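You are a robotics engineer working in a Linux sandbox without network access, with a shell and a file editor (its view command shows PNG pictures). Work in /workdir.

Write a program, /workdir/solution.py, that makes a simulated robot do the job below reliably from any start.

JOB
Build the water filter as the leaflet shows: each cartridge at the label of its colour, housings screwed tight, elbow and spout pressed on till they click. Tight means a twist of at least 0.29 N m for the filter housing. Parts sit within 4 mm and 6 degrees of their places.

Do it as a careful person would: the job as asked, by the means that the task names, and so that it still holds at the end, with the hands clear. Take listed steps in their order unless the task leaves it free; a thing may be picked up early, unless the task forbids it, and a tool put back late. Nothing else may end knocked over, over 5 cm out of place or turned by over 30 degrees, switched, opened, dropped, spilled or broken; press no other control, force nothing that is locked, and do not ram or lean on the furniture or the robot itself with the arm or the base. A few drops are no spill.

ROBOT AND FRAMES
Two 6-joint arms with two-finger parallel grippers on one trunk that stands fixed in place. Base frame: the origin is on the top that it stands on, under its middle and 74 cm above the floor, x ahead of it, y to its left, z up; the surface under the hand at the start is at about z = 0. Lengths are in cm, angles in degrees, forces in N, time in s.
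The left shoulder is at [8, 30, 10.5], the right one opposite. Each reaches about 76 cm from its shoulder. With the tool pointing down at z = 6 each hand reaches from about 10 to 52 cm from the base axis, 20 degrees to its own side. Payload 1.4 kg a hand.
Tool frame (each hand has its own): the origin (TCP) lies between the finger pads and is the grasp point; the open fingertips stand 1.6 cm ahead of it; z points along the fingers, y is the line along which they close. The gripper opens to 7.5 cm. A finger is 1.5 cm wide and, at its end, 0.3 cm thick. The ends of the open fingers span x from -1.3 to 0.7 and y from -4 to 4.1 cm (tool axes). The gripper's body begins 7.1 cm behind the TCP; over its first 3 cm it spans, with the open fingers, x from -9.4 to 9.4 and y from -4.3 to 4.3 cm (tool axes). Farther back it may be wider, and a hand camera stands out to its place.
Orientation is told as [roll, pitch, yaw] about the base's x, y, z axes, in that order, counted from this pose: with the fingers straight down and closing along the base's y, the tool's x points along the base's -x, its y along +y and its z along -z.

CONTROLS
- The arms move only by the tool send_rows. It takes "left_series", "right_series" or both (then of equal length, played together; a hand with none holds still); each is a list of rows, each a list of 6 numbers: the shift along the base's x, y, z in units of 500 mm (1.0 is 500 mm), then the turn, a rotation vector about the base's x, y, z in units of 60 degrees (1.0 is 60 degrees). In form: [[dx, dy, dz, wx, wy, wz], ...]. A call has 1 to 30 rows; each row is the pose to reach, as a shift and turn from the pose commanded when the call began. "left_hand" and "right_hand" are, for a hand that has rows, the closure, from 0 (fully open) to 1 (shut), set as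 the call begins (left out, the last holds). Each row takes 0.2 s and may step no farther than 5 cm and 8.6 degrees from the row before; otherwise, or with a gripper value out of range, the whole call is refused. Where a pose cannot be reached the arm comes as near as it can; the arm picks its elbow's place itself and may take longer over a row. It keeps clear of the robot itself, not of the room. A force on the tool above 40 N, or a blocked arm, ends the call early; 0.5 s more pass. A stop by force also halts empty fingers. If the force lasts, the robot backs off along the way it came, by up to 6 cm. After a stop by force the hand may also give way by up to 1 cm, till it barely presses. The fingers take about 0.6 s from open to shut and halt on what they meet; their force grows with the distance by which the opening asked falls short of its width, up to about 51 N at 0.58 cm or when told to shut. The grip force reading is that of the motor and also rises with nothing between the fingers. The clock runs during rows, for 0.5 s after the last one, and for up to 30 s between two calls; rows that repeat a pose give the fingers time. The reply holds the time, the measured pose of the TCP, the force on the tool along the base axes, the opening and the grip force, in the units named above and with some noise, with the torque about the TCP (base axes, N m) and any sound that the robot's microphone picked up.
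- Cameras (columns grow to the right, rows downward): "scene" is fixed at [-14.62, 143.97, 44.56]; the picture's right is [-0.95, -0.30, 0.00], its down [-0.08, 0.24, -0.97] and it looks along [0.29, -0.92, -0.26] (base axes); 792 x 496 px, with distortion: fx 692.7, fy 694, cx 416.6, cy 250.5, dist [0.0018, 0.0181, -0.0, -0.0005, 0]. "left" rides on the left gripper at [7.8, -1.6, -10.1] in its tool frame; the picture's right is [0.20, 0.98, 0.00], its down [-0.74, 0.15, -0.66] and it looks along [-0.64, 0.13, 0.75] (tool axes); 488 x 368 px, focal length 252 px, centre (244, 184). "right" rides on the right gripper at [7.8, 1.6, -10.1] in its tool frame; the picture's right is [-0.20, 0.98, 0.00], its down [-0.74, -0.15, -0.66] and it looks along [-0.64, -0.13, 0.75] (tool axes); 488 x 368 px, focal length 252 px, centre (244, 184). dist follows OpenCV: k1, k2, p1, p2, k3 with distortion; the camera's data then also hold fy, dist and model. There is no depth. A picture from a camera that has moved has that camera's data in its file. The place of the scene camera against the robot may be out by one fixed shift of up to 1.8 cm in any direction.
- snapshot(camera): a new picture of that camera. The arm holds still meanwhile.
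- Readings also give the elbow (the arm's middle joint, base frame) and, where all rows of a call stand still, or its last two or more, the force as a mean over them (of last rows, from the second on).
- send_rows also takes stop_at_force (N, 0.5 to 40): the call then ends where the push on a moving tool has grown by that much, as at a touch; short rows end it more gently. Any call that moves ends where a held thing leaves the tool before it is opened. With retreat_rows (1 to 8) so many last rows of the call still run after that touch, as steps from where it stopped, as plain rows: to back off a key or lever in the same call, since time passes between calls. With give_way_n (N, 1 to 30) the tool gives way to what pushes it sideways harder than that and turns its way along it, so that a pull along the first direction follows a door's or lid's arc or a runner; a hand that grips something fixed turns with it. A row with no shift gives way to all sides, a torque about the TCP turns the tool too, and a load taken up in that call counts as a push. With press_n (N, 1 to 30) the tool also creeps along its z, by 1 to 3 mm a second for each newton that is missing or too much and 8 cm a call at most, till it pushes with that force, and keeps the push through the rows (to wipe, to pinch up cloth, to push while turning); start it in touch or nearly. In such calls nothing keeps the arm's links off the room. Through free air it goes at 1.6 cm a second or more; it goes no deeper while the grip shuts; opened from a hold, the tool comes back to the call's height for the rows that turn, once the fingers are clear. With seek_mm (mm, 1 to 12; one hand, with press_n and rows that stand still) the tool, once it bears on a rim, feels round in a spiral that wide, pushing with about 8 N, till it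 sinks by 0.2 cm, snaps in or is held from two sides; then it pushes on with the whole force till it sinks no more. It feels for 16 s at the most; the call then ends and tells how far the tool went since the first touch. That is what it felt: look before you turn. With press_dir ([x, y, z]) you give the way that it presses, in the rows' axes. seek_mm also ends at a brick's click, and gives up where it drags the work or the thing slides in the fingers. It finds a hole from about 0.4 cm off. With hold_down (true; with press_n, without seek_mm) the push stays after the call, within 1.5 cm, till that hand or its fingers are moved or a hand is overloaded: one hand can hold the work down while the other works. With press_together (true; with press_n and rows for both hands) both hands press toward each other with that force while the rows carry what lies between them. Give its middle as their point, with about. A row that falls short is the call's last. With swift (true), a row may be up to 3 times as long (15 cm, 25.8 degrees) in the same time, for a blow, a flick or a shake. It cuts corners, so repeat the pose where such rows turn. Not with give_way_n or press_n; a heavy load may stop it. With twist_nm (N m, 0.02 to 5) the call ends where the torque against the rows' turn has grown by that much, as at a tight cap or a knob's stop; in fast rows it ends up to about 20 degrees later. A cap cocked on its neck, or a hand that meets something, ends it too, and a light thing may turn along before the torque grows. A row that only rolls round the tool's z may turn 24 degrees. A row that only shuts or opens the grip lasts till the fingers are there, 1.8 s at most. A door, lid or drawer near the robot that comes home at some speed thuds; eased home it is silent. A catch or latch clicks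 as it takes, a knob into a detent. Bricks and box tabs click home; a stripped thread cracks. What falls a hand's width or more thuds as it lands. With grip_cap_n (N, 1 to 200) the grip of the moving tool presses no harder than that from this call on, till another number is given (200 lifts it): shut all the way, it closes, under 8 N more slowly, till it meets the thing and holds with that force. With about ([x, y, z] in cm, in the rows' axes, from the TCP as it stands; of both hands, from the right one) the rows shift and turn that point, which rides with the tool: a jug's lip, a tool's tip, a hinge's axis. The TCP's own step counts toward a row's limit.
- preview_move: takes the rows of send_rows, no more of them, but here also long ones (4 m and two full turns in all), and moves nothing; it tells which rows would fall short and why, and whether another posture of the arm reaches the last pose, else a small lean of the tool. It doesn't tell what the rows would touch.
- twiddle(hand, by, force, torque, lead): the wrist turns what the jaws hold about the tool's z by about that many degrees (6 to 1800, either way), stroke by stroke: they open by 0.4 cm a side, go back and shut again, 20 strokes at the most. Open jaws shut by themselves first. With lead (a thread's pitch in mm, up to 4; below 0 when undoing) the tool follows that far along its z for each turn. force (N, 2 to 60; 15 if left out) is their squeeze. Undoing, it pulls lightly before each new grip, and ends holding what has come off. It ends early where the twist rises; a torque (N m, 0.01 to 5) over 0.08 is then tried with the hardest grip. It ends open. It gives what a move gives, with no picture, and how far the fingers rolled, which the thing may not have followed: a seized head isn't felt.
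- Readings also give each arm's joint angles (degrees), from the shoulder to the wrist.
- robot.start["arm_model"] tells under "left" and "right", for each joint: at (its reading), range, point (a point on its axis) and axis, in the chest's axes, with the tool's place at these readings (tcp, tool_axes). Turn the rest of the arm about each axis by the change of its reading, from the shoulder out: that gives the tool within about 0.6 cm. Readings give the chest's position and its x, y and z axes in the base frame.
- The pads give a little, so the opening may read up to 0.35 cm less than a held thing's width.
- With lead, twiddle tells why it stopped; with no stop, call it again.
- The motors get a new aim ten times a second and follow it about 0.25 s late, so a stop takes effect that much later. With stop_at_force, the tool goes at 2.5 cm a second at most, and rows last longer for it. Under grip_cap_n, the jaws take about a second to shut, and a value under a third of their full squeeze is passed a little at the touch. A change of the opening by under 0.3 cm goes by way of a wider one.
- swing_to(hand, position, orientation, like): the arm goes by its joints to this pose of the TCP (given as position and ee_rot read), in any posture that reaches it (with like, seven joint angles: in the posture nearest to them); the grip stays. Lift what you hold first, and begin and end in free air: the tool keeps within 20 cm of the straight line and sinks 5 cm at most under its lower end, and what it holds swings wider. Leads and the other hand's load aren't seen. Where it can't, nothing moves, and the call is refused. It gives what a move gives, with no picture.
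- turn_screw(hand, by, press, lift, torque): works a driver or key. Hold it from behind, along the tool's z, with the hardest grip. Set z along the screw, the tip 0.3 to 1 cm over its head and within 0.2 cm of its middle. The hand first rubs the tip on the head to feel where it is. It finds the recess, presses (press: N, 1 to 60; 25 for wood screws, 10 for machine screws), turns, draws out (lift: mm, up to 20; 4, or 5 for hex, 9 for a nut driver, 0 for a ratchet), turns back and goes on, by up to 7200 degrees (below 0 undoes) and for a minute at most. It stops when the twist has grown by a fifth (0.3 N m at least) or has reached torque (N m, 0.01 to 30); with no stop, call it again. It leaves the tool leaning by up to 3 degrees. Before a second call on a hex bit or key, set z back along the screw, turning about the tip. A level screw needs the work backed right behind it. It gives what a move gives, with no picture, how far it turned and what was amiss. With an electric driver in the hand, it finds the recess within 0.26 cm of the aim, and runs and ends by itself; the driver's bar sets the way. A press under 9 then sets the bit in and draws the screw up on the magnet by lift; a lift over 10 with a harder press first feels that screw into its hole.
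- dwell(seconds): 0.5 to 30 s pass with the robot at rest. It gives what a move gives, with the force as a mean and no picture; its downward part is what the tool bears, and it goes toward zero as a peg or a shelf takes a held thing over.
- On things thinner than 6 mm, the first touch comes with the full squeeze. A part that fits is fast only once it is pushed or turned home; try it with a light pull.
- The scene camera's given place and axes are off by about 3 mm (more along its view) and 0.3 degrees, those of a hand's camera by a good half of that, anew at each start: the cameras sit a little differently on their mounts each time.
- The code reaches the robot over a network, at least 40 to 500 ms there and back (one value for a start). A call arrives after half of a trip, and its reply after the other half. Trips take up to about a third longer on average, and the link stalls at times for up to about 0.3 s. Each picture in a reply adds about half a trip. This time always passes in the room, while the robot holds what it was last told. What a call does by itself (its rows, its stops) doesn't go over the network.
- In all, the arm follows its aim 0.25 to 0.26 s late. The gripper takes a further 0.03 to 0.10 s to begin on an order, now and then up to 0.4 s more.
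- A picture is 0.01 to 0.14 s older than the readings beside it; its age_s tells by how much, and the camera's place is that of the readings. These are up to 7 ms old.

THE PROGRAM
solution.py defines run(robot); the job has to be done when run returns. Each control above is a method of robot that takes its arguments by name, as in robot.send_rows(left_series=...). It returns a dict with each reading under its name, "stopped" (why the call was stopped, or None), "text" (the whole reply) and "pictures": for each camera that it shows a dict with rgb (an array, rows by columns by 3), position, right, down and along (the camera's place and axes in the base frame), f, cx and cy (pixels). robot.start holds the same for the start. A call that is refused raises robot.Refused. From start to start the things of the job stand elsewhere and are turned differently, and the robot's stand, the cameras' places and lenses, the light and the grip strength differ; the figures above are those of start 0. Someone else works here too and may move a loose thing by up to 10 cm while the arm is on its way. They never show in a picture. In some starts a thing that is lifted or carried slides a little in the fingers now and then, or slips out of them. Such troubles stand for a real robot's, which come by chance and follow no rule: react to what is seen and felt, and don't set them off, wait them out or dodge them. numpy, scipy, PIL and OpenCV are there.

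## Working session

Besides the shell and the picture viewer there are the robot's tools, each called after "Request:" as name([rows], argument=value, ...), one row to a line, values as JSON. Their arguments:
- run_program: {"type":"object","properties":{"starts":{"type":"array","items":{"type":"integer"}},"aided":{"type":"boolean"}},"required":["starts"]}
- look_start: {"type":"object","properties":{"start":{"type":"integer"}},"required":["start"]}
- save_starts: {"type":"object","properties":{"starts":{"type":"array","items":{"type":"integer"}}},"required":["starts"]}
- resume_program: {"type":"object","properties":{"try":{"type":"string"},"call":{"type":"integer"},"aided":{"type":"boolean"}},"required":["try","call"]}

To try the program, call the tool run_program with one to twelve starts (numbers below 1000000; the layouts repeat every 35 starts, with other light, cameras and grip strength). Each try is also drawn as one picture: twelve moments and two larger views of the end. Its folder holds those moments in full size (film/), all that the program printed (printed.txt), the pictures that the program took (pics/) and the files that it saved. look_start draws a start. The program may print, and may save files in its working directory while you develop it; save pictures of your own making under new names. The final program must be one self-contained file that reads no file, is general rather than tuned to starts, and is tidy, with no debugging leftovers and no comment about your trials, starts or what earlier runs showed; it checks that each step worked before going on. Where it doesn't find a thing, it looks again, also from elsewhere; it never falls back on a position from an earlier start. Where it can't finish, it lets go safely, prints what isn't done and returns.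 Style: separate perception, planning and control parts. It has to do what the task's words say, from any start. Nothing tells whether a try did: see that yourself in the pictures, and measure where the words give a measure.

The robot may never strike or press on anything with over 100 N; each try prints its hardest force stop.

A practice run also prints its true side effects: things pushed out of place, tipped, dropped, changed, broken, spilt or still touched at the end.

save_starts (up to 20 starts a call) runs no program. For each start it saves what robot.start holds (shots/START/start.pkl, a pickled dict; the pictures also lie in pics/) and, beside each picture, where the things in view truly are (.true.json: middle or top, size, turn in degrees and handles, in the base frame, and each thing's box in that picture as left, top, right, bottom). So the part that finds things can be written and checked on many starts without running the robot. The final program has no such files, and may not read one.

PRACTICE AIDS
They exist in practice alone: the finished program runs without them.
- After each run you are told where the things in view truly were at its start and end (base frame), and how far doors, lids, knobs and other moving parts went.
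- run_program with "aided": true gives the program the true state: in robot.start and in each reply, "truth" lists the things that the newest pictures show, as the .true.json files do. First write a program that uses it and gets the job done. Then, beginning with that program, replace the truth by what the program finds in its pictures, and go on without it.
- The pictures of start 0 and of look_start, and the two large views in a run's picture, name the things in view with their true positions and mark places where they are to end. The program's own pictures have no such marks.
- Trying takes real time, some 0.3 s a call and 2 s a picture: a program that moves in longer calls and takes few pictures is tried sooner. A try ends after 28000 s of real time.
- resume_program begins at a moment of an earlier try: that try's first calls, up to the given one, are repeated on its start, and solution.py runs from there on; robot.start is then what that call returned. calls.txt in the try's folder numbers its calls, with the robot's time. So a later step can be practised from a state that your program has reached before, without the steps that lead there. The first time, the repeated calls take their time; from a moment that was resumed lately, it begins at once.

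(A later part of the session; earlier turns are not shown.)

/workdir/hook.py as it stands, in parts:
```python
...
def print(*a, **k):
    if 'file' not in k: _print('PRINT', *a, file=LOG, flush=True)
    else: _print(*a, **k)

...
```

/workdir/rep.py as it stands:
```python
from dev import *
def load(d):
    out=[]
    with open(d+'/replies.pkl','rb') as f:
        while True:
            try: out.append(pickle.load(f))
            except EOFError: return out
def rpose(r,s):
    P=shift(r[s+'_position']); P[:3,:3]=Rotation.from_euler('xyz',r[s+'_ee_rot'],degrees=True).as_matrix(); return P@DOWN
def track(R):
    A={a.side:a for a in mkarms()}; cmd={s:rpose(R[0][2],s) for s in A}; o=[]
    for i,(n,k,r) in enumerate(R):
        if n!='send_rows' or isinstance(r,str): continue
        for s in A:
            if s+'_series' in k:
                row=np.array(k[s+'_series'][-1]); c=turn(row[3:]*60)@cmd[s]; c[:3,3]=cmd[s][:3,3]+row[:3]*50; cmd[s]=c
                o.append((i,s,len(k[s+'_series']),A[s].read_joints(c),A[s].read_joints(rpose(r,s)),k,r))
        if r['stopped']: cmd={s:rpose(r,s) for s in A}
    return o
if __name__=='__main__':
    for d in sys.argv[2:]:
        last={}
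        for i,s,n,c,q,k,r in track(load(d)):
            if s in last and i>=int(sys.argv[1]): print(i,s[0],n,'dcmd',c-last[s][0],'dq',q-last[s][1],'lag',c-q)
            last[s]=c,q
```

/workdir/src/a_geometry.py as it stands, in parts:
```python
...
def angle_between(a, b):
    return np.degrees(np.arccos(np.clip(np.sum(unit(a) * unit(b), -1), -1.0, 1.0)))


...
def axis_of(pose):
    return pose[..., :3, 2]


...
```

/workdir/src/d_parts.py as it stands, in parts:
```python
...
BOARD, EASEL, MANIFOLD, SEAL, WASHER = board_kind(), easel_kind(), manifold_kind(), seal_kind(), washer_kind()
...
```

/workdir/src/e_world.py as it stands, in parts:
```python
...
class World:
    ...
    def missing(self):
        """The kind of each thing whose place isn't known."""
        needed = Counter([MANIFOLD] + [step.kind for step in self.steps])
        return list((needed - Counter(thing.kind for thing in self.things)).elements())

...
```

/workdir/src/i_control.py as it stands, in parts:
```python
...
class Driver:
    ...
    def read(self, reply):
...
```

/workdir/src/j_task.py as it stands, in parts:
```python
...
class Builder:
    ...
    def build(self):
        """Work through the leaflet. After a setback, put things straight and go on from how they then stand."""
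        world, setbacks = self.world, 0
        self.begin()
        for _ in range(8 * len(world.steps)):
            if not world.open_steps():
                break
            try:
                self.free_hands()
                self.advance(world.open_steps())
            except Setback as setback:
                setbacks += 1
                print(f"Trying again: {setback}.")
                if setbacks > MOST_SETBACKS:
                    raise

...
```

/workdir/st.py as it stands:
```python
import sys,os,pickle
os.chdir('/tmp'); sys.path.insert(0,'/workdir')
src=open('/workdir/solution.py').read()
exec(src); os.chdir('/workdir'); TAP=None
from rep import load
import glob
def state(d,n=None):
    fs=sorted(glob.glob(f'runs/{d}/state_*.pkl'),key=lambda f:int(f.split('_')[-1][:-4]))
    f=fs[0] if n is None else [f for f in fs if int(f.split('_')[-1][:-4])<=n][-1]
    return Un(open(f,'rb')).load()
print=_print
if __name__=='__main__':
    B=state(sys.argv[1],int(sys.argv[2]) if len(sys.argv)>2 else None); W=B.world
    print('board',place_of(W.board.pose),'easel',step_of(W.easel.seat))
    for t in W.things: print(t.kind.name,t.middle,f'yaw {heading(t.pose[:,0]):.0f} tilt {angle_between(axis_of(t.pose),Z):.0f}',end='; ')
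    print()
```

Request:
run_program(starts=[0,1,7,10,13,16,20,21,23,26,28,32], aided=true)

```text
start 0: the program ran to its end; ended at 523 s after 231 calls; force stops 0; side effects: none; picture: runs/015_start0/film.png
truly, at the start (base frame, cm): filter manifold middle [33.5, 16.0, 4.1], turned -90.0 degrees; housing seal middle [25.5, 39.5, 1.7], turned -90.0 degrees; cartridge washer middle [45.0, 23.5, 1.6], turned -90.0 degrees; cream filter cartridge middle [32.8, 55.4, 4.7], turned 103.0 degrees; centring cap middle [12.3, 20.2, 0.9], turned 179.0 degrees; housing seal middle [35.0, 39.5, 1.7], turned -90.0 degrees; cartridge washer middle [45.0, 16.0, 1.6], turned -90.0 degrees; black filter cartridge middle [41.7, 63.4, 1.9], turned 0.0 degrees; centring cap middle [29.3, -21.7, 1.6], turned 90.0 degrees; housing seal middle [44.5, 39.5, 1.7], turned -90.0 degrees; cartridge washer middle [45.0, 8.5, 1.6], turned -90.0 degrees; orange filter cartridge middle [25.7, 56.6, 4.7], turned -173.0 degrees; centring cap middle [49.6, -9.5, 1.6], turned 101.0 degrees; filter housing middle [17.3, -8.6, 6.1], turned -75.0 degrees; filter housing middle [30.6, -7.7, 6.4], turned 26.0 degrees; filter housing middle [46.7, -18.2, 6.4], turned -147.0 degrees
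truly, at the end (base frame, cm): filter manifold middle [33.5, 16.0, 4.1], turned -90.0 degrees; housing seal middle [25.5, 39.5, 1.7], turned -90.0 degrees; cartridge washer middle [45.0, 23.5, 1.6], turned -90.0 degrees; cream filter cartridge middle [32.8, 55.4, 4.7], turned 103.0 degrees; centring cap middle [12.3, 20.2, 0.9], turned 179.0 degrees; housing seal middle [35.0, 39.6, 1.7], turned -91.0 degrees; cartridge washer middle [45.0, 16.0, 1.6], turned -90.0 degrees; black filter cartridge middle [41.7, 63.4, 1.9], turned 0.0 degrees; centring cap middle [29.3, -21.7, 1.6], turned 90.0 degrees; housing seal middle [44.2, 39.4, 1.7], turned -82.0 degrees; cartridge washer middle [45.0, 8.5, 1.6], turned -90.0 degrees; orange filter cartridge middle [25.7, 56.6, 4.7], turned -173.0 degrees; centring cap middle [49.6, -9.5, 1.6], turned 101.0 degrees; filter housing middle [17.3, -8.6, 6.1], turned -75.0 degrees; filter housing middle [30.6, -7.7, 6.4], turned 26.0 degrees; filter housing middle [46.7, -18.2, 6.4], turned -147.0 degrees

start 1: the program ran to its end; ended at 564 s after 267 calls; force stops 0; side effects: none; picture: runs/015_start1/film.png
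truly, at the start (base frame, cm): filter manifold middle [33.5, 6.0, 4.1], turned -90.0 degrees; housing seal middle [25.5, 29.5, 1.7], turned -90.0 degrees; cartridge washer middle [45.0, 13.5, 1.6], turned -90.0 degrees; cream filter cartridge middle [29.1, 38.6, 4.7], turned -76.0 degrees; centring cap middle [15.2, -9.8, 0.9], turned 147.0 degrees; housing seal middle [35.0, 29.5, 1.7], turned -90.0 degrees; cartridge washer middle [45.0, 6.0, 1.6], turned -90.0 degrees; black filter cartridge middle [40.9, 39.8, 4.7], turned 28.0 degrees; centring cap middle [16.2, -1.4, 0.9], turned 55.0 degrees; housing seal middle [44.5, 29.5, 1.7], turned -90.0 degrees; cartridge washer middle [45.0, -1.5, 1.6], turned -90.0 degrees; orange filter cartridge middle [22.4, 36.6, 4.7], turned -161.0 degrees; centring cap middle [59.3, -19.9, 0.9], turned 168.0 degrees; filter housing middle [35.3, -21.7, 6.4], turned -106.0 degrees; filter housing middle [37.4, -31.2, 6.5], turned -33.0 degrees; filter housing middle [43.5, -16.7, 6.4], turned -103.0 degrees
truly, at the end (base frame, cm): filter manifold middle [33.5, 6.0, 4.1], turned -90.0 degrees; housing seal middle [25.5, 29.7, 1.7], turned -86.0 degrees; cartridge washer middle [45.0, 13.5, 1.6], turned -90.0 degrees; cream filter cartridge middle [29.1, 38.6, 4.7], turned -76.0 degrees; centring cap middle [15.2, -9.8, 0.9], turned 147.0 degrees; housing seal middle [33.5, 6.0, 4.2], turned -131.0 degrees; cartridge washer middle [45.0, 6.0, 1.6], turned -90.0 degrees; black filter cartridge middle [40.9, 39.8, 4.7], turned 28.0 degrees; centring cap middle [16.2, -1.4, 0.9], turned 55.0 degrees; housing seal middle [44.3, 29.3, 1.7], turned -96.0 degrees; cartridge washer middle [45.0, -1.5, 1.6], turned -90.0 degrees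; orange filter cartridge middle [22.4, 36.6, 4.7], turned -161.0 degrees; centring cap middle [59.3, -19.9, 0.9], turned 168.0 degrees; filter housing middle [35.3, -21.7, 6.4], turned -106.0 degrees; filter housing middle [37.5, -31.3, 6.4], turned -30.0 degrees; filter housing middle [43.5, -16.7, 6.4], turned -103.0 degrees

start 7: the program ran to its end; ended at 1803 s after 974 calls; force stops 0; side effects: none; picture: runs/015_start7/film.png
truly, at the start (base frame, cm): filter manifold middle [33.5, -4.0, 4.1], turned -90.0 degrees; housing seal middle [25.5, 19.5, 1.7], turned -90.0 degrees; cartridge washer middle [45.0, 3.5, 1.6], turned -90.0 degrees; cream filter cartridge middle [38.1, 27.1, 4.7], turned -148.0 degrees; centring cap middle [24.0, -14.8, 1.6], turned 95.0 degrees; housing seal middle [35.0, 19.5, 1.7], turned -90.0 degrees; cartridge washer middle [45.0, -4.0, 1.6], turned -90.0 degrees; black filter cartridge middle [50.4, 43.5, 1.9], turned 172.0 degrees; centring cap middle [13.5, -14.9, 0.9], turned -169.0 degrees; housing seal middle [44.5, 19.5, 1.7], turned -90.0 degrees; cartridge washer middle [45.0, -11.5, 1.6], turned -90.0 degrees; orange filter cartridge middle [22.5, 29.7, 4.7], turned -55.0 degrees; centring cap middle [23.8, -1.2, 1.6], turned 149.0 degrees; filter housing middle [21.3, -42.7, 6.4], turned 114.0 degrees; filter housing middle [36.3, -29.9, 6.4], turned 65.0 degrees; filter housing middle [44.6, -31.2, 6.4], turned -86.0 degrees
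truly, at the end (base frame, cm): filter manifold middle [33.5, -4.0, 4.1], turned -90.0 degrees; housing seal middle [25.4, 20.0, 1.7], turned -118.0 degrees; cream filter cartridge middle [33.5, 4.4, 10.1], turned 173.0 degrees; centring cap middle [33.5, -12.5, 14.4], turned 106.0 degrees; housing seal middle [35.1, 19.4, 1.7], turned -93.0 degrees; black filter cartridge middle [33.5, -4.1, 10.2], turned -131.0 degrees; centring cap middle [33.5, -4.0, 14.4], turned -159.0 degrees; housing seal middle [44.6, 19.5, 1.7], turned -90.0 degrees; orange filter cartridge middle [33.5, -12.4, 10.2], turned -145.0 degrees; centring cap middle [33.6, 4.4, 14.3], turned 117.0 degrees; filter housing middle [33.6, -12.4, 10.1], turned -157.0 degrees; filter housing middle [33.5, 4.4, 10.1], turned 112.0 degrees; filter housing middle [33.5, -4.0, 10.1], turned -53.0 degrees; inlet elbow middle [33.5, 10.8, 5.9], turned -87.0 degrees; swan-neck spout middle [46.8, -20.6, 7.1], turned -129.0 degrees; grey drying board middle [35.5, -4.0, 0.7], turned -90.0 degrees

start 10: the program ran to its end; ended at 453 s after 222 calls; force stops 0; side effects: none; picture: runs/015_start10/film.png
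truly, at the start (base frame, cm): filter manifold middle [15.6, 12.4, 3.8], turned -178.0 degrees; housing seal middle [25.5, 29.5, 1.7], turned -90.0 degrees; cartridge washer middle [45.0, 13.5, 1.6], turned -90.0 degrees; cream filter cartridge middle [34.1, 53.4, 1.9], turned -174.0 degrees; centring cap middle [40.0, 5.3, 1.6], turned 1.0 degrees; housing seal middle [35.0, 29.5, 1.7], turned -90.0 degrees; cartridge washer middle [45.0, 6.0, 1.6], turned -90.0 degrees; black filter cartridge middle [49.3, 52.6, 1.9], turned 174.0 degrees; centring cap middle [42.5, -33.3, 1.6], turned 6.0 degrees; housing seal middle [44.5, 29.5, 1.7], turned -90.0 degrees; cartridge washer middle [45.0, -1.5, 1.6], turned -90.0 degrees; orange filter cartridge middle [29.2, 41.2, 4.7], turned -90.0 degrees; centring cap middle [9.5, -12.2, 0.9], turned 166.0 degrees; filter housing middle [27.1, -28.5, 6.4], turned -162.0 degrees; filter housing middle [35.4, -20.1, 6.4], turned 71.0 degrees; filter housing middle [44.8, -20.3, 6.4], turned -93.0 degrees
truly, at the end (base frame, cm): filter manifold middle [15.6, 12.4, 3.8], turned -178.0 degrees; housing seal middle [25.6, 29.5, 1.7], turned -90.0 degrees; cartridge washer middle [45.0, 13.5, 1.6], turned -90.0 degrees; cream filter cartridge middle [34.1, 53.4, 1.9], turned -174.0 degrees; centring cap middle [40.0, 5.3, 1.6], turned 1.0 degrees; housing seal middle [34.6, 29.6, 1.7], turned -84.0 degrees; cartridge washer middle [45.0, 6.0, 1.6], turned -90.0 degrees; black filter cartridge middle [49.3, 52.6, 1.9], turned 174.0 degrees; centring cap middle [42.5, -33.3, 1.6], turned 6.0 degrees; housing seal middle [44.6, 29.4, 1.7], turned -87.0 degrees; cartridge washer middle [45.0, -1.5, 1.6], turned -90.0 degrees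; orange filter cartridge middle [29.2, 41.2, 4.7], turned -90.0 degrees; centring cap middle [9.5, -12.2, 0.9], turned 166.0 degrees; filter housing middle [27.1, -28.5, 6.4], turned -162.0 degrees; filter housing middle [35.4, -20.1, 6.4], turned 71.0 degrees; filter housing middle [44.8, -20.3, 6.4], turned -93.0 degrees

start 13: the program ran to its end; ended at 719 s after 297 calls; force stops 0; side effects: none; picture: runs/015_start13/film.png
truly, at the start (base frame, cm): filter manifold middle [16.0, 6.9, 4.1], turned -96.0 degrees; housing seal middle [20.5, 29.5, 1.7], turned -90.0 degrees; cartridge washer middle [40.0, 13.5, 1.6], turned -90.0 degrees; cream filter cartridge middle [37.2, 45.1, 4.7], turned 90.0 degrees; centring cap middle [20.1, -19.6, 1.6], turned -78.0 degrees; housing seal middle [30.0, 29.5, 1.7], turned -90.0 degrees; cartridge washer middle [40.0, 6.0, 1.6], turned -90.0 degrees; black filter cartridge middle [43.7, 40.4, 4.7], turned -25.0 degrees; centring cap middle [39.4, -18.7, 1.6], turned 120.0 degrees; housing seal middle [39.5, 29.5, 1.7], turned -90.0 degrees; cartridge washer middle [40.0, -1.5, 1.6], turned -90.0 degrees; centring cap middle [33.7, -33.3, 1.6], turned -105.0 degrees; filter housing middle [25.3, -33.0, 6.4], turned 47.0 degrees; filter housing middle [30.0, -24.0, 6.4], turned -90.0 degrees; filter housing middle [33.4, -7.1, 6.4], turned -168.0 degrees; inlet elbow middle [42.3, 22.7, 2.4], turned 92.0 degrees
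truly, at the end (base frame, cm): filter manifold middle [15.8, 6.9, 4.0], turned -95.0 degrees; housing seal middle [20.9, 29.7, 1.7], turned -83.0 degrees; cartridge washer middle [40.0, 13.5, 1.6], turned -90.0 degrees; cream filter cartridge middle [37.2, 45.1, 4.7], turned 90.0 degrees; centring cap middle [20.1, -19.6, 1.6], turned -78.0 degrees; housing seal middle [29.7, 29.7, 1.7], turned -96.0 degrees; cartridge washer middle [40.0, 6.0, 1.6], turned -90.0 degrees; black filter cartridge middle [43.7, 40.4, 4.7], turned -25.0 degrees; centring cap middle [39.4, -18.7, 1.6], turned 120.0 degrees; housing seal middle [16.6, 15.3, 4.1], turned -111.0 degrees; cartridge washer middle [40.0, -1.5, 1.6], turned -90.0 degrees; centring cap middle [33.7, -33.3, 1.6], turned -105.0 degrees; filter housing middle [25.3, -33.0, 6.4], turned 47.0 degrees; filter housing middle [30.0, -24.0, 6.4], turned -90.0 degrees; filter housing middle [33.4, -7.1, 6.4], turned -168.0 degrees; inlet elbow middle [42.3, 22.7, 2.4], turned 92.0 degrees

start 16: the program ran to its end; ended at 482 s after 221 calls; force stops 0; side effects: none; picture: runs/015_start16/film.png
truly, at the start (base frame, cm): filter manifold middle [28.5, 6.0, 4.1], turned -90.0 degrees; housing seal middle [20.5, 29.5, 1.7], turned -90.0 degrees; cartridge washer middle [40.0, 13.5, 1.6], turned -90.0 degrees; cream filter cartridge middle [26.1, 38.1, 4.7], turned -31.0 degrees; centring cap middle [12.5, 3.9, 0.9], turned 142.0 degrees; housing seal middle [30.0, 29.5, 1.7], turned -90.0 degrees; cartridge washer middle [40.0, 6.0, 1.6], turned -90.0 degrees; black filter cartridge middle [41.5, 37.3, 4.7], turned -118.0 degrees; centring cap middle [17.7, 14.8, 1.6], turned -25.0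 degrees; housing seal middle [39.5, 29.5, 1.7], turned -90.0 degrees; cartridge washer middle [40.0, -1.5, 1.6], turned -90.0 degrees; orange filter cartridge middle [13.2, 35.9, 4.4], turned -83.0 degrees; centring cap middle [40.9, -25.1, 1.6], turned 174.0 degrees; filter housing middle [11.4, -18.3, 5.7], turned -21.0 degrees; filter housing middle [30.1, -16.8, 6.4], turned 91.0 degrees; filter housing middle [32.2, -33.3, 6.4], turned -67.0 degrees
truly, at the end (base frame, cm): filter manifold middle [28.5, 6.0, 4.1], turned -90.0 degrees; housing seal middle [20.7, 29.3, 1.7], turned -88.0 degrees; cream filter cartridge middle [26.1, 38.1, 4.7], turned -31.0 degrees; centring cap middle [12.5, 3.9, 0.9], turned 142.0 degrees; housing seal middle [29.9, 29.6, 1.7], turned -85.0 degrees; black filter cartridge middle [41.5, 37.3, 4.7], turned -118.0 degrees; centring cap middle [17.7, 14.8, 1.6], turned -25.0 degrees; housing seal middle [39.4, 29.3, 1.7], turned -72.0 degrees; cartridge washer middle [40.0, -1.5, 1.6], turned -90.0 degrees; orange filter cartridge middle [13.2, 35.9, 4.4], turned -83.0 degrees; centring cap middle [40.9, -25.1, 1.6], turned 174.0 degrees; filter housing middle [11.4, -18.3, 5.7], turned -21.0 degrees; filter housing middle [30.1, -16.8, 6.4], turned 91.0 degrees; filter housing middle [32.2, -33.3, 6.4], turned -67.0 degrees; inlet elbow middle [40.5, 21.1, 2.4], turned -90.0 degrees; swan-neck spout middle [40.0, -8.5, 7.1], turned -90.0 degrees

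start 20: the program ran to its end; ended at 1396 s after 694 calls; force stops 0; side effects: none; picture: runs/015_start20/film.png
truly, at the start (base frame, cm): filter manifold middle [30.9, 17.8, 4.1], turned 89.0 degrees; housing seal middle [25.5, 39.5, 1.7], turned -90.0 degrees; cartridge washer middle [45.0, 23.5, 1.6], turned -90.0 degrees; cream filter cartridge middle [29.1, 63.9, 4.0], turned -113.0 degrees; centring cap middle [20.2, 7.2, 1.6], turned -165.0 degrees; housing seal middle [35.0, 39.5, 1.7], turned -90.0 degrees; cartridge washer middle [45.0, 16.0, 1.6], turned -90.0 degrees; black filter cartridge middle [47.5, 50.1, 4.7], turned -116.0 degrees; centring cap middle [11.2, -2.4, 0.9], turned -136.0 degrees; housing seal middle [44.5, 39.5, 1.7], turned -90.0 degrees; cartridge washer middle [45.0, 8.5, 1.6], turned -90.0 degrees; orange filter cartridge middle [20.9, 54.6, 4.7], turned 70.0 degrees; centring cap middle [40.8, -23.5, 1.6], turned 120.0 degrees; filter housing middle [25.2, -19.2, 6.4], turned -77.0 degrees; filter housing middle [43.6, -10.7, 6.4], turned 138.0 degrees; filter housing middle [61.6, -10.4, 5.7], turned -167.0 degrees
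truly, at the end (base frame, cm): filter manifold middle [30.9, 17.9, 4.1], turned 89.0 degrees; housing seal middle [25.5, 39.1, 1.7], turned -91.0 degrees; cream filter cartridge middle [30.7, 9.5, 10.1], turned 157.0 degrees; centring cap middle [30.8, 17.9, 14.4], turned 169.0 degrees; housing seal middle [35.0, 39.6, 1.7], turned -91.0 degrees; black filter cartridge middle [30.8, 17.9, 10.2], turned -168.0 degrees; centring cap middle [30.6, 9.5, 14.3], turned -67.0 degrees; housing seal middle [44.5, 39.6, 1.7], turned -90.0 degrees; orange filter cartridge middle [31.1, 26.2, 10.2], turned 11.0 degrees; centring cap middle [31.1, 26.2, 14.4], turned 166.0 degrees; filter housing middle [30.7, 9.5, 10.1], turned -44.0 degrees; filter housing middle [30.9, 17.9, 10.1], turned 159.0 degrees; filter housing middle [31.1, 26.3, 10.1], turned -93.0 degrees; inlet elbow middle [30.5, 3.0, 5.9], turned 86.0 degrees; swan-neck spout middle [33.3, 32.0, 10.6], turned 86.0 degrees; grey drying board middle [35.5, 16.0, 0.7], turned -90.0 degrees

start 21: the program ran to its end; ended at 564 s after 248 calls; force stops 0; side effects: none; picture: runs/015_start21/film.png
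truly, at the start (base frame, cm): filter manifold middle [28.5, 11.0, 4.1], turned -90.0 degrees; housing seal middle [20.5, 34.5, 1.7], turned -90.0 degrees; cartridge washer middle [40.0, 18.5, 1.6], turned -90.0 degrees; cream filter cartridge middle [36.6, 58.7, 1.9], turned 0.0 degrees; centring cap middle [16.4, 7.1, 1.6], turned 86.0 degrees; housing seal middle [30.0, 34.5, 1.7], turned -90.0 degrees; cartridge washer middle [40.0, 11.0, 1.6], turned -90.0 degrees; black filter cartridge middle [52.0, 39.1, 1.9], turned 95.0 degrees; centring cap middle [43.0, -28.1, 1.6], turned 20.0 degrees; housing seal middle [39.5, 34.5, 1.7], turned -90.0 degrees; cartridge washer middle [40.0, 3.5, 1.6], turned -90.0 degrees; orange filter cartridge middle [28.5, 57.4, 1.9], turned -2.0 degrees; centring cap middle [18.8, -2.5, 1.6], turned 60.0 degrees; filter housing middle [13.2, -21.3, 6.2], turned -82.0 degrees; filter housing middle [23.4, -22.0, 6.4], turned -65.0 degrees; filter housing middle [41.8, -17.6, 6.4], turned -55.0 degrees
truly, at the end (base frame, cm): filter manifold middle [28.5, 11.0, 4.1], turned -90.0 degrees; housing seal middle [20.9, 34.4, 1.7], turned -83.0 degrees; cartridge washer middle [40.0, 18.5, 1.6], turned -90.0 degrees; cream filter cartridge middle [36.6, 58.7, 1.9], turned 0.0 degrees; centring cap middle [16.4, 7.1, 1.6], turned 86.0 degrees; housing seal middle [30.1, 34.6, 1.7], turned -93.0 degrees; cartridge washer middle [40.0, 11.0, 1.6], turned -90.0 degrees; black filter cartridge middle [52.0, 39.1, 1.9], turned 95.0 degrees; centring cap middle [43.0, -28.1, 1.6], turned 20.0 degrees; housing seal middle [39.4, 34.6, 1.7], turned -90.0 degrees; cartridge washer middle [40.0, 3.5, 1.6], turned -90.0 degrees; orange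 filter cartridge middle [28.5, 57.4, 1.9], turned -2.0 degrees; filter housing middle [13.2, -21.3, 6.2], turned -82.0 degrees; filter housing middle [23.4, -22.0, 6.4], turned -65.0 degrees; filter housing middle [41.8, -17.6, 6.4], turned -55.0 degrees; inlet elbow middle [39.9, 23.3, 2.4], turned -173.0 degrees

start 23: the program ran to its end; ended at 1297 s after 687 calls; force stops 0; side effects: none; picture: runs/015_start23/film.png
truly, at the start (base frame, cm): filter manifold middle [33.5, 16.0, 4.1], turned -90.0 degrees; housing seal middle [25.5, 39.5, 1.7], turned -90.0 degrees; cartridge washer middle [45.0, 23.5, 1.6], turned -90.0 degrees; cream filter cartridge middle [36.4, 54.4, 4.7], turned -179.0 degrees; centring cap middle [29.8, -18.7, 1.6], turned 138.0 degrees; housing seal middle [35.0, 39.5, 1.7], turned -90.0 degrees; cartridge washer middle [45.0, 16.0, 1.6], turned -90.0 degrees; black filter cartridge middle [48.0, 52.2, 4.7], turned 164.0 degrees; centring cap middle [22.9, 14.0, 1.6], turned 81.0 degrees; housing seal middle [44.5, 39.5, 1.7], turned -90.0 degrees; cartridge washer middle [45.0, 8.5, 1.6], turned -90.0 degrees; orange filter cartridge middle [28.2, 48.9, 4.7], turned 164.0 degrees; centring cap middle [56.9, -9.6, 0.9], turned -157.0 degrees; filter housing middle [22.5, -21.6, 6.4], turned -89.0 degrees; filter housing middle [34.4, -6.1, 6.4], turned 93.0 degrees; filter housing middle [42.8, -15.1, 6.4], turned -40.0 degrees
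truly, at the end (base frame, cm): filter manifold middle [33.5, 16.0, 4.1], turned -90.0 degrees; housing seal middle [25.3, 39.4, 1.7], turned -94.0 degrees; cream filter cartridge middle [33.4, 24.4, 10.1], turned 138.0 degrees; centring cap middle [33.4, 16.0, 14.4], turned -133.0 degrees; housing seal middle [34.8, 39.5, 1.7], turned -90.0 degrees; black filter cartridge middle [33.4, 16.0, 10.2], turned 120.0 degrees; centring cap middle [33.4, 24.5, 14.3], turned 117.0 degrees; housing seal middle [44.2, 39.7, 1.7], turned -89.0 degrees; orange filter cartridge middle [33.4, 7.6, 10.2], turned 87.0 degrees; centring cap middle [33.4, 7.6, 14.4], turned -164.0 degrees; filter housing middle [33.5, 16.0, 10.1], turned -51.0 degrees; filter housing middle [33.5, 7.6, 10.1], turned 106.0 degrees; filter housing middle [33.5, 24.4, 10.1], turned -7.0 degrees; inlet elbow middle [46.0, 29.3, 2.4], turned -88.0 degrees; swan-neck spout middle [46.0, 0.7, 7.1], turned 44.0 degrees; grey drying board middle [35.5, 16.0, 0.7], turned -90.0 degrees

start 26: the program ran to its end; ended at 1210 s after 633 calls; force stops 0; side effects: none; picture: runs/015_start26/film.png
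truly, at the start (base frame, cm): filter manifold middle [33.5, -24.0, 4.1], turned -90.0 degrees; housing seal middle [25.5, -0.5, 1.7], turned -90.0 degrees; cartridge washer middle [45.0, -16.5, 1.6], turned -90.0 degrees; cream filter cartridge middle [34.7, 11.6, 4.7], turned 39.0 degrees; centring cap middle [17.3, -44.8, 0.9], turned -32.0 degrees; housing seal middle [35.0, -0.5, 1.7], turned -90.0 degrees; cartridge washer middle [45.0, -24.0, 1.6], turned -90.0 degrees; black filter cartridge middle [46.2, 14.3, 4.7], turned 114.0 degrees; centring cap middle [14.4, -52.5, 0.9], turned -172.0 degrees; housing seal middle [44.5, -0.5, 1.7], turned -90.0 degrees; cartridge washer middle [45.0, -31.5, 1.6], turned -90.0 degrees; orange filter cartridge middle [11.9, 7.0, 4.0], turned 82.0 degrees; centring cap middle [39.0, -47.2, 1.6], turned -7.0 degrees; filter housing middle [25.5, -54.0, 6.4], turned -90.0 degrees; filter housing middle [32.5, -62.2, 6.4], turned -172.0 degrees; filter housing middle [44.1, -62.0, 6.4], turned -32.0 degrees
truly, at the end (base frame, cm): filter manifold middle [33.5, -24.0, 4.1], turned -90.0 degrees; housing seal middle [33.4, -15.7, 4.1], turned -107.0 degrees; cream filter cartridge middle [33.4, -15.7, 10.1], turned 17.0 degrees; centring cap middle [33.5, -32.4, 14.4], turned -38.0 degrees; housing seal middle [35.0, -0.3, 1.7], turned -85.0 degrees; black filter cartridge middle [33.4, -24.0, 10.2], turned 84.0 degrees; centring cap middle [33.4, -24.0, 14.4], turned -85.0 degrees; housing seal middle [44.5, -0.5, 1.7], turned -93.0 degrees; cartridge washer middle [33.5, -15.7, 5.9], turned -74.0 degrees; orange filter cartridge middle [33.4, -32.4, 10.2], turned 5.0 degrees; centring cap middle [33.4, -15.7,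 14.3], turned 39.0 degrees; filter housing middle [33.5, -15.6, 10.1], turned -14.0 degrees; filter housing middle [33.4, -32.4, 10.1], turned -114.0 degrees; filter housing middle [33.5, -24.0, 10.1], turned 16.0 degrees; inlet elbow middle [33.4, -9.2, 5.9], turned -85.0 degrees; swan-neck spout middle [31.4, -38.3, 10.6], turned -90.0 degrees

start 28: the program ran to its end; ended at 495 s after 227 calls; force stops 0; side effects: none; picture: runs/015_start28/film.png
truly, at the start (base frame, cm): filter manifold middle [33.5, 16.0, 4.1], turned -90.0 degrees; housing seal middle [25.5, 39.5, 1.7], turned -90.0 degrees; cartridge washer middle [45.0, 23.5, 1.6], turned -90.0 degrees; cream filter cartridge middle [31.5, 52.1, 4.7], turned -156.0 degrees; centring cap middle [21.0, -2.7, 1.6], turned -152.0 degrees; housing seal middle [35.0, 39.5, 1.7], turned -90.0 degrees; cartridge washer middle [45.0, 16.0, 1.6], turned -90.0 degrees; black filter cartridge middle [44.2, 55.3, 4.7], turned -148.0 degrees; centring cap middle [18.8, 11.1, 1.4], turned 50.0 degrees; housing seal middle [44.5, 39.5, 1.7], turned -90.0 degrees; cartridge washer middle [45.0, 8.5, 1.6], turned -90.0 degrees; orange filter cartridge middle [11.8, 40.3, 4.0], turned -31.0 degrees; centring cap middle [61.8, -8.8, 0.9], turned -45.0 degrees; filter housing middle [25.3, -11.7, 6.4], turned 32.0 degrees; filter housing middle [43.7, -12.7, 6.4], turned -83.0 degrees; filter housing middle [48.6, -21.7, 6.4], turned -110.0 degrees
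truly, at the end (base frame, cm): filter manifold middle [33.5, 16.0, 4.1], turned -90.0 degrees; housing seal middle [25.6, 39.2, 1.7], turned -95.0 degrees; cartridge washer middle [45.0, 23.5, 1.6], turned -90.0 degrees; cream filter cartridge middle [31.5, 52.1, 4.7], turned -156.0 degrees; centring cap middle [21.0, -2.7, 1.6], turned -152.0 degrees; housing seal middle [35.1, 39.5, 1.7], turned -88.0 degrees; cartridge washer middle [45.0, 16.0, 1.6], turned -90.0 degrees; black filter cartridge middle [44.2, 55.3, 4.7], turned -148.0 degrees; centring cap middle [18.8, 11.1, 1.4], turned 50.0 degrees; housing seal middle [44.7, 39.4, 1.7], turned -90.0 degrees; cartridge washer middle [45.0, 8.5, 1.6], turned -90.0 degrees; orange filter cartridge middle [11.8, 40.3, 4.0], turned -31.0 degrees; centring cap middle [61.8, -8.8, 0.9], turned -45.0 degrees; filter housing middle [25.3, -11.7, 6.4], turned 32.0 degrees; filter housing middle [43.7, -12.7, 6.4], turned -83.0 degrees; filter housing middle [48.6, -21.7, 6.4], turned -110.0 degrees

start 32: the program ran to its end; ended at 1339 s after 688 calls; force stops 0; side effects: none; picture: runs/015_start32/film.png
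truly, at the start (base frame, cm): filter manifold middle [28.5, 16.0, 4.1], turned -90.0 degrees; housing seal middle [20.5, 39.5, 1.7], turned -90.0 degrees; cartridge washer middle [40.0, 23.5, 1.6], turned -90.0 degrees; cream filter cartridge middle [29.4, 63.0, 1.9], turned 179.0 degrees; centring cap middle [34.6, -23.1, 1.6], turned 50.0 degrees; housing seal middle [30.0, 39.5, 1.7], turned -90.0 degrees; cartridge washer middle [40.0, 16.0, 1.6], turned -90.0 degrees; black filter cartridge middle [41.4, 47.3, 4.7], turned -170.0 degrees; centring cap middle [38.8, -4.5, 1.6], turned -1.0 degrees; housing seal middle [39.5, 39.5, 1.7], turned -90.0 degrees; cartridge washer middle [40.0, 8.5, 1.6], turned -90.0 degrees; orange filter cartridge middle [9.9, 49.3, 1.9], turned -84.0 degrees; centring cap middle [18.6, 13.7, 1.6], turned 153.0 degrees; filter housing middle [11.8, -5.7, 6.0], turned 157.0 degrees; filter housing middle [28.6, -7.6, 6.4], turned 153.0 degrees; filter housing middle [37.3, -13.5, 6.4], turned -27.0 degrees
truly, at the end (base frame, cm): filter manifold middle [28.5, 16.0, 4.1], turned -90.0 degrees; housing seal middle [20.5, 39.6, 1.7], turned -89.0 degrees; cream filter cartridge middle [28.5, 24.5, 10.1], turned 112.0 degrees; centring cap middle [28.4, 16.0, 14.4], turned 83.0 degrees; housing seal middle [31.8, 43.0, 3.5], turned 0.0 degrees; black filter cartridge middle [28.5, 16.0, 10.2], turned 129.0 degrees; centring cap middle [28.4, 7.6, 14.4], turned 54.0 degrees; housing seal middle [39.2, 39.8, 1.7], turned -100.0 degrees; orange filter cartridge middle [28.4, 7.6, 10.2], turned 178.0 degrees; centring cap middle [28.4, 24.4, 14.3], turned -138.0 degrees; filter housing middle [28.5, 7.6, 10.1], turned -160.0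 degrees; filter housing middle [28.5, 24.4, 10.1], turned -155.0 degrees; filter housing middle [28.5, 16.0, 10.1], turned -17.0 degrees; inlet elbow middle [36.3, 28.2, 2.4], turned -107.0 degrees; swan-neck spout middle [30.5, 43.4, 7.1], turned -60.0 degrees; grey drying board middle [30.5, 16.0, 0.7], turned -90.0 degrees
```

```bash
cd /workdir; for s in 0 1 7 10 13 16 20 21 23 26 28 32; do echo "== $s: $(grep PRINT runs/015_start$s/log.txt | sed 's/PRINT //; s/Trying again: //; s/the //g; s/; commanded.*//; s/was stopped in row [0-9]* ([a-z ]*)//' | uniq -c | tr -s ' ' | tr '\n' '|' | cut -c1-520) $(grep 'mem ' runs/015_start$s/log.txt | tail -1)"; done; ./ll 015_start0 38 75
```

```text
== 0:  4 seal has slipped out.| 6 no way is found to mount seal.| 1 Giving up no way is found to mount seal| 1 Not done: seal at station 3, washer at station 1, washer at station 2, washer at station 3, cream cartridge at station 1, black cartridge at station 2, orange cartridge at station 3, cap at station 1, cap at station 2, cap at station 3, housing at station 1, housing at station 2, housing at station 3, elbow at IN, spout at OUT.|    mem 267 MB wall 9
== 1:  10 seal has slipped out.| 1 Giving up seal has slipped out| 1 Not done: seal at station 3, washer at station 1, washer at station 2, washer at station 3, cream cartridge at station 1, black cartridge at station 2, orange cartridge at station 3, cap at station 1, cap at station 2, cap at station 3, housing at station 1, housing at station 2, housing at station 3, elbow at IN, spout at OUT.|    mem 259 MB wall 10
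== 7:  3 seal has slipped out.| 6 manifold isn't where it was.| 1 spout doesn't go on.| 1 Giving up spout doesn't go on| 1 Not done: spout at OUT.|    mem 262 MB wall 38
== 10:  10 seal has slipped out.| 1 Giving up seal has slipped out| 1 Not done: seal at station 3, washer at station 1, washer at station 2, washer at station 3, cream cartridge at station 1, black cartridge at station 2, orange cartridge at station 3, cap at station 1, cap at station 2, cap at station 3, housing at station 1, housing at station 2, housing at station 3, elbow at IN, spout at OUT.|    mem 244 MB wall 8
== 13:  8 seal has slipped out.| 2 no way is found to mount seal.| 1 Giving up no way is found to mount seal| 1 Not done: seal at station 3, washer at station 1, washer at station 2, washer at station 3, cream cartridge at station 1, black cartridge at station 2, orange cartridge at station 3, cap at station 1, cap at station 2, cap at station 3, housing at station 1, housing at station 2, housing at station 3, elbow at IN, spout at OUT.|    mem 260 MB wall 13
== 16:  6 seal has slipped out.| 4 no way is found to mount seal.| 1 Giving up no way is found to mount seal| 1 Not done: seal at station 3, washer at station 1, washer at station 2, washer at station 3, cream cartridge at station 1, black cartridge at station 2, orange cartridge at station 3, cap at station 1, cap at station 2, cap at station 3, housing at station 1, housing at station 2, housing at station 3, elbow at IN, spout at OUT.|    mem 241 MB wall 8
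== 20:  6 seal has slipped out.| 1 fingers have missed seal.| 1 seal has slipped out.| 1 The filter is built.|    mem 261 MB wall 36
== 21:  8 seal has slipped out.| 2 no way is found to mount seal.| 1 Giving up no way is found to mount seal| 1 Not done: seal at station 3, washer at station 1, washer at station 2, washer at station 3, cream cartridge at station 1, black cartridge at station 2, orange cartridge at station 3, cap at station 1, cap at station 2, cap at station 3, housing at station 1, housing at station 2, housing at station 3, elbow at IN, spout at OUT.|    mem 262 MB wall 10
== 23:  5 seal has slipped out.| 1 seal isn't where it was.| 4 manifold isn't where it was.| 1 Giving up manifold isn't where it was| 1 Not done: elbow at IN, spout at OUT.|    mem 262 MB wall 34
== 26:  3 seal has slipped out.| 3 elbow isn't where it was.| 1 The filter is built.|    mem 268 MB wall 34
== 28:  4 seal has slipped out.| 3 no way is found to mount seal.| 3 seal has slipped out.| 1 Giving up seal has slipped out| 1 Not done: seal at station 3, washer at station 1, washer at station 2, washer at station 3, cream cartridge at station 1, black cartridge at station 2, orange cartridge at station 3, cap at station 1, cap at station 2, cap at station 3, housing at station 1, housing at station 2, housing at station 3, elbow at IN, spout at OUT.|    mem 268 MB wall 9
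== 32:  5 seal has slipped out.| 1 no way is found to mount seal.| 2 seal has slipped out.| 1 left arm : held thing left tool| 1 manifold isn't where it was.| 1 Giving up manifold isn't where it was| 1 Not done: elbow at IN, spout at OUT.|    mem 243 MB wall 35
#38 t68 r n7 {right_hand: 0.96} [38.31,2.75,25.46] F [-4.8,-7.4,-5.5] w 0.24 0.1 
#39s
=== ADVANCE seal 3 call 39 cpu 16
 mem 264 MB wall 2
MOVE seal left tilt -0 cost 0.6 [34.96 39.41 1.66] -> [33.47 24.33 3.91] station 1
#40 t88 r n26 [19.1,-30.0,22.76] F [0.0,3.0,1.9] w 0.24 0.0 
#41 t91 l n12 {left_hand: 0.01} [34.85,39.51,14.43] F [0.3,-0.4,-1.0] w 7.43 0.0 
#42s fit seal sup 0.87 n 83 moved [0.02 0.07 0.06] turn 0.0 tilt 0.0 err [-0.02 -0.02 0.02] ttilt 0 [1.4,1.9]
#43 t93 l n9 [35.03,39.54,6.98] F [1.0,0.2,0.7] w 7.43 0.0 
#44s fit seal sup 0.90 n 86 moved [ 0.03 -0.03 0.02] turn 0.1 tilt 0.1 err [-0. -0.1 -0.02] ttilt 0 [1.4,1.9]
#45 t95 l n5 [34.87,39.36,3.4] F [-0.8,0.6,1.3] w 7.43 0.0 
#46 t96 l n3 [35.03,39.38,2.66] F [0.8,-0.1,1.4] w 7.43 0.0 
#47 t98 l n3 {grip_cap_n: 5,left_hand: 1.0} [34.93,39.41,2.61] F [2.1,0.2,1.2] w 5.74 0.2 
#48 t100 l n5 [34.92,39.34,5.04] F [-3.3,-0.5,-2.3] w 2.81 0.0 
#49s fit seal sup 0.42 n 38 moved [-0.66 -0.16 0.03] turn 24.6 tilt 25.1 err [-0.71 -0.27 2.42] ttilt 0 [1.4,1.9]
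#50 t103 l n14 [33.29,24.23,9.05] F [4.2,-0.9,6.1] w 0.0 33.4 
PRINT Trying again: the seal has slipped out.
#51 t104 l n3 {left_hand: 0.01} [33.23,24.12,8.89] F [-0.7,-0.6,0.5] w 7.4 0.0 
#52 t106 l n5 [33.32,24.07,13.75] F [-1.7,0.3,-1.5] w 7.4 0.0 
=== ADVANCE seal 3 call 52 cpu 16
 mem 266 MB wall 3
#53 t109 l n13 {left_hand: 0.96} [18.65,29.6,17.56] F [-0.6,-0.6,3.4] w 2.94 0.2 
#54s
#55 t114 l n17 {left_hand: 0.96} [16.08,22.67,17.24] F [0.1,0.1,2.5] w 0.4 0.2 
#56s
#57 t118 l n18 {left_hand: 0.96} [22.45,23.09,20.86] F [-0.9,-0.7,0.3] w 0.4 0.0 
#58s
 SITS seal True [-0.15 0.29 0.3 2.32 1.56 -0. ]
=== ADVANCE seal 2 call 58 cpu 17
 mem 266 MB wall 3
MOVE seal left tilt -0 cost 0.6 [25.49 39.43 1.66] -> [33.48 15.92 3.9 ] station 2
#59 t123 l n17 {left_hand: 0.01} [25.51,39.52,14.43] F [1.9,-0.1,1.4] w 7.42 0.0 
#60s fit seal sup 0.87 n 83 moved [0.05 0.06 0.12] turn 0.1 tilt 0.1 err [ 0.03 -0.01 0.08] ttilt 0 [1.4,1.9]
#61 t126 l n9 [25.51,39.47,6.89] F [-0.4,0.4,1.5] w 7.42 0.1 
```

```bash
cd /workdir; ./ll 014_start3 46 54; grep -h -B3 "SITS seal" runs/014_start{3,9,19}/log.txt runs/015_start{1,13,26}/log.txt | grep "snap\|SITS\|fit seal" | cut -c1-90 | tr '\n' '~' | sed 's/~   / /g' | tr '~' '\n' | sed 's/moved.*SITS//' | head -20; cat mont.py crop.py
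```

```text
#43s fit seal sup 0.89 n 85 moved [ 0.05 -0.01 0.04] turn 0.1 tilt 0.1 err [-0.17 -0.07 0.02] ttilt 0 [1.4,1.9]
#44 t95 l n5 [34.96,34.86,3.35] F [0.1,0.9,1.8] w 7.41 0.1 
#45 t96 l n3 [34.84,34.95,2.69] F [-0.4,0.7,0.1] w 7.41 0.1 
#46 t101 l n3 {grip_cap_n: 5,left_hand: 1.0} [34.73,34.99,2.46] F [1.6,0.0,3.2] w 2.83 5.9 
#47 t102 l n5 [34.71,35.01,4.9] F [-0.4,-0.1,-2.0] w 2.83 5.6 
#48s fit seal sup 0.86 n 58 moved [ 0.05 0.18 -0.05] turn 0.6 tilt 0.9 err [-0.16 -0.17 0.11] ttilt 1 [3.7,4.3]
#49 t106 l n13 [27.08,19.32,8.62] F [0.4,-0.5,1.8] w 2.83 6.0 
#61 snap left fit seal sup 0.97 n 50  seal True [ 0.   -0.03  0.03  0.88 -0.01 -0.  ]
#143 snap left
#145 snap left SITS seal True [-0.06  0.08  0.02  0.31 -0.24  0.  ]
#172 snap left fit seal sup 0.97 n 50  seal True [-0.    0.02  0.04  0.25 -0.38  0.  ]
#60 snap left fit seal sup 0.96 n 50  seal True [-0.02  0.02  0.01  0.15 -0.05  0.  ]
#82 snap left fit seal sup 0.96 n 51  seal True [-0.05  0.04  0.03  0.64 -0.5   0.  ]
#116 snap left fit seal sup 0.92 n 51  seal True [-0.04  0.04  0.05 -0.24 -0.    0.  ]
#72 snap left fit seal sup 0.97 n 52  seal True [ 0.   -0.04  0.05  0.44 -0.12 -0.  ]
#96 snap left fit seal sup 0.97 n 52  seal True [ 0.    0.03  0.06  0.1  -0.23 -0.  ]
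#121 snap left fit seal sup 0.96 n 52  seal True [-0.02 -0.04  0.05  0.54 -0.05  0.  ]
#55 snap left
#57 snap left SITS seal False [ 0.07  0.11  0.68 -1.39 -6.92  0.01] SITS seal False [-0.05  0.07  0.49  1.83  1.45  0.  ]
#74 snap left
#76 snap left SITS seal True [ 0.06  0.19  0.34 -0.23 -3.83 -0.  ]
#110 snap left fit seal sup 0.81 n 54  seal True [ 0.02 -0.04  0.    0.13 -0.11 -0.  ]
#127 snap right
#129 snap right SITS seal False [-0.09 -0.07  0.55 -2.4   1.37 -0.  ]
#152 snap right SITS seal False [-0.03 -0.05  0.63  0.66  1.97 -0.  ]
#213 snap right
#215 snap right SITS seal False [ 0.04  0.08  0.59  3.02 -0.55 -0.  ]
import sys
from PIL import Image
def mont(files,out,cols=2,scale=1.0,flip=False):
    ims=[Image.open(f).convert('RGB') if isinstance(f,str) else Image.fromarray(f) for f in files]
    if flip: ims=[i.rotate(180) for i in ims]
    ims=[i.resize((int(i.width*scale),int(i.height*scale)),Image.LANCZOS) for i in ims]
    w=max(i.width for i in ims);h=max(i.height for i in ims)
    W=Image.new('RGB',(w*cols,h*((len(ims)+cols-1)//cols)))
    for k,i in enumerate(ims): W.paste(i,((k%cols)*w,(k//cols)*h))
    W.save(out)
if __name__=='__main__':
    mont(sys.argv[5:],sys.argv[1],int(sys.argv[2]),float(sys.argv[3]),int(sys.argv[4]))
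"""crop.py run x y z radius calls... : crops of hand pictures round a point"""
from rep import *
d=sys.argv[1]; P=np.array(sys.argv[2:5],float); rad=float(sys.argv[5]); R=load('runs/'+d); import geo
ims=[]
for a in sys.argv[6:]:
    lo,hi=map(int,(a.split('-')*2)[:2])
    for i in range(lo,min(hi+1,len(R))):
        if R[i][0]!='snapshot': continue
        p=list(R[i][2]['pictures'].values())[0]; im=cv2.imdecode(p['rgb'],1)
        u,z=geo.project({k:np.array(v) for k,v in p.items() if k not in('rgb',)},P)
        if z<2 or not(0<u[0]<im.shape[1] and 0<u[1]<im.shape[0]): continue
        s=130/(rad*p['f']/z)*(1 if R[i][1]['camera']=='scene' else -1); c=cv2.warpAffine(im,np.array([[s,0,130-s*u[0]],[0,s,130-s*u[1]]]),(260,260),flags=cv2.INTER_CUBIC)
        cv2.putText(c,str(i),(4,16),0,.5,(255,255,0),1); ims.append(c)
mont(ims[:12],'v/a.png',min(6,len(ims)))
```

```bash
cd /workdir; python crop.py 015_start1 33.5 10 4.5 9 105-130
```

```text
(no output)
```

View /workdir/v/a.png

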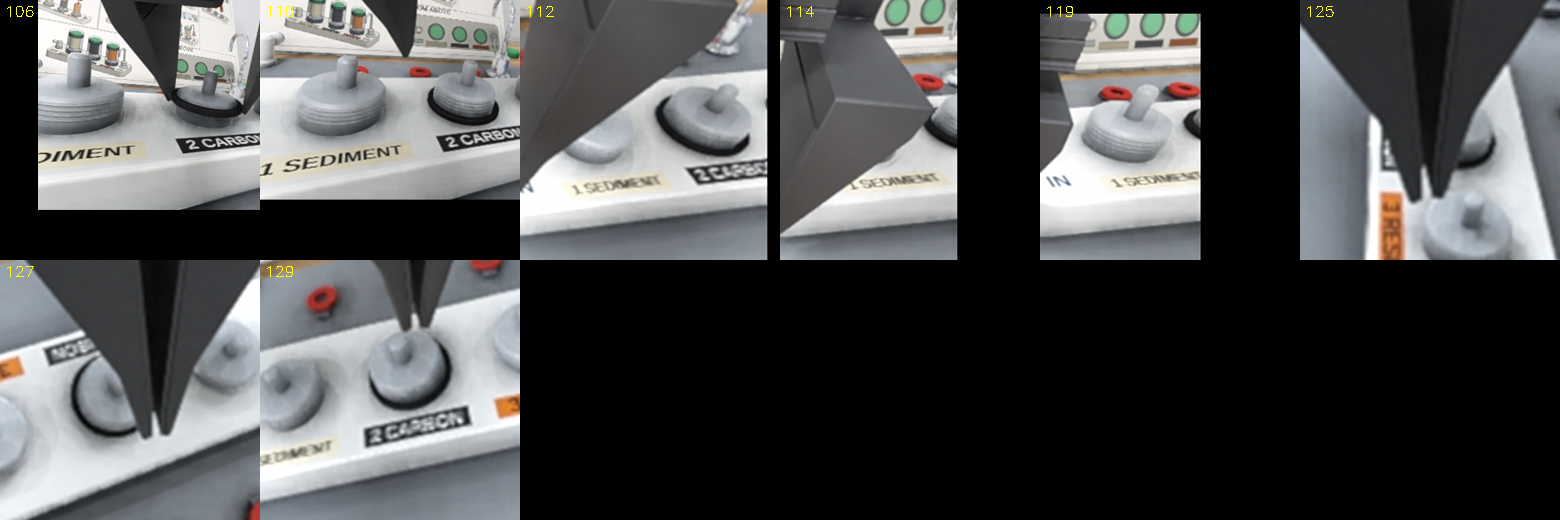

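```bash
cd /workdir; cat > q.py <<'EOF'
exec(open("ev.py").read().split("\nif __name__")[0])
for s in (0,13,16,21,28):
    B=state(f'015_start{s}',999 if s!=28 else 170); W=B.world
    print(s,[(t.middle,round(angle_between(axis_of(t.pose),Z)),t.host is W.manifold) for t in W.things if t.kind is SEAL],[k.name for k in W.missing()])
EOF
python q.py; for s in 7 20 23 26 32; do echo "== $s"; grep "SLIDE\|MOVE.*None" runs/015_start$s/log.txt | sed 's/ *SLIDE //; s/ \[.*//; s/ cartridge//' | uniq -c | tr -s ' ' | tr '\n' '|'; echo; done
```

```text
0 [(array([33.55, 24.36,  4.15]), 0, True), (array([33.55, 15.96,  4.15]), 0, True), (array([ 70.31, -10.68,   3.1 ]), 40, False)] []
13 [(array([16.6 , 15.31,  4.08]), 4, True), (array([15.8 ,  6.94,  4.01]), 4, True), (array([20.8 , 29.97,  0.98]), 0, False)] []
16 [(array([28.61, 14.39,  4.14]), 0, True), (array([28.61,  5.99,  4.14]), 0, True), (array([33.92, -5.61,  3.78]), 106, False)] []
21 [(array([28.75, 11.1 ,  4.11]), 0, True), (array([28.74, 19.5 ,  4.12]), 0, True), (array([34.67, 12.39,  2.84]), 113, False)] []
28 [(array([33.65, 24.37,  4.13]), 0, True), (array([33.68, 15.97,  4.12]), 0, True), (array([44.62, 39.49,  1.66]), 0, False)] []
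== 7
 3 washer True| 1 cream True| 1 orange True| 1 MOVE black left tilt 60 cost 6.1| 1 black True| 3 cap True| 3 housing True| 2 elbow False| 1 elbow True| 54 spout False|
== 20
 3 washer True| 1 cream True| 1 black True| 1 orange True| 3 cap True| 2 housing True| 1 MOVE housing right tilt 45 cost 3.1| 1 housing True| 1 MOVE elbow left tilt -0 cost 1.1| 1 elbow True| 1 MOVE spout right tilt 30 cost 3.0| 1 spout True|
== 23
 1 MOVE housing right tilt 12 cost 1.0| 2 washer True| 2 washer False| 1 washer True| 1 cream True| 1 black True| 1 orange True| 3 cap True| 2 housing True| 1 MOVE housing right tilt 12 cost 1.0| 1 housing True|
== 26
 1 seal True| 3 washer True| 1 cream True| 1 black True| 1 orange True| 3 cap True| 3 housing True| 1 MOVE elbow right tilt 30 cost 1.9| 1 elbow True| 1 spout True|
== 32
 3 washer True| 1 black True| 1 MOVE cream left tilt -60 cost 6.0| 1 cream True| 2 MOVE orange left tilt 60 cost 4.8| 1 orange True| 2 cap True| 1 MOVE spout left tilt 30 cost 1.8| 1 cap True| 3 housing True|
```

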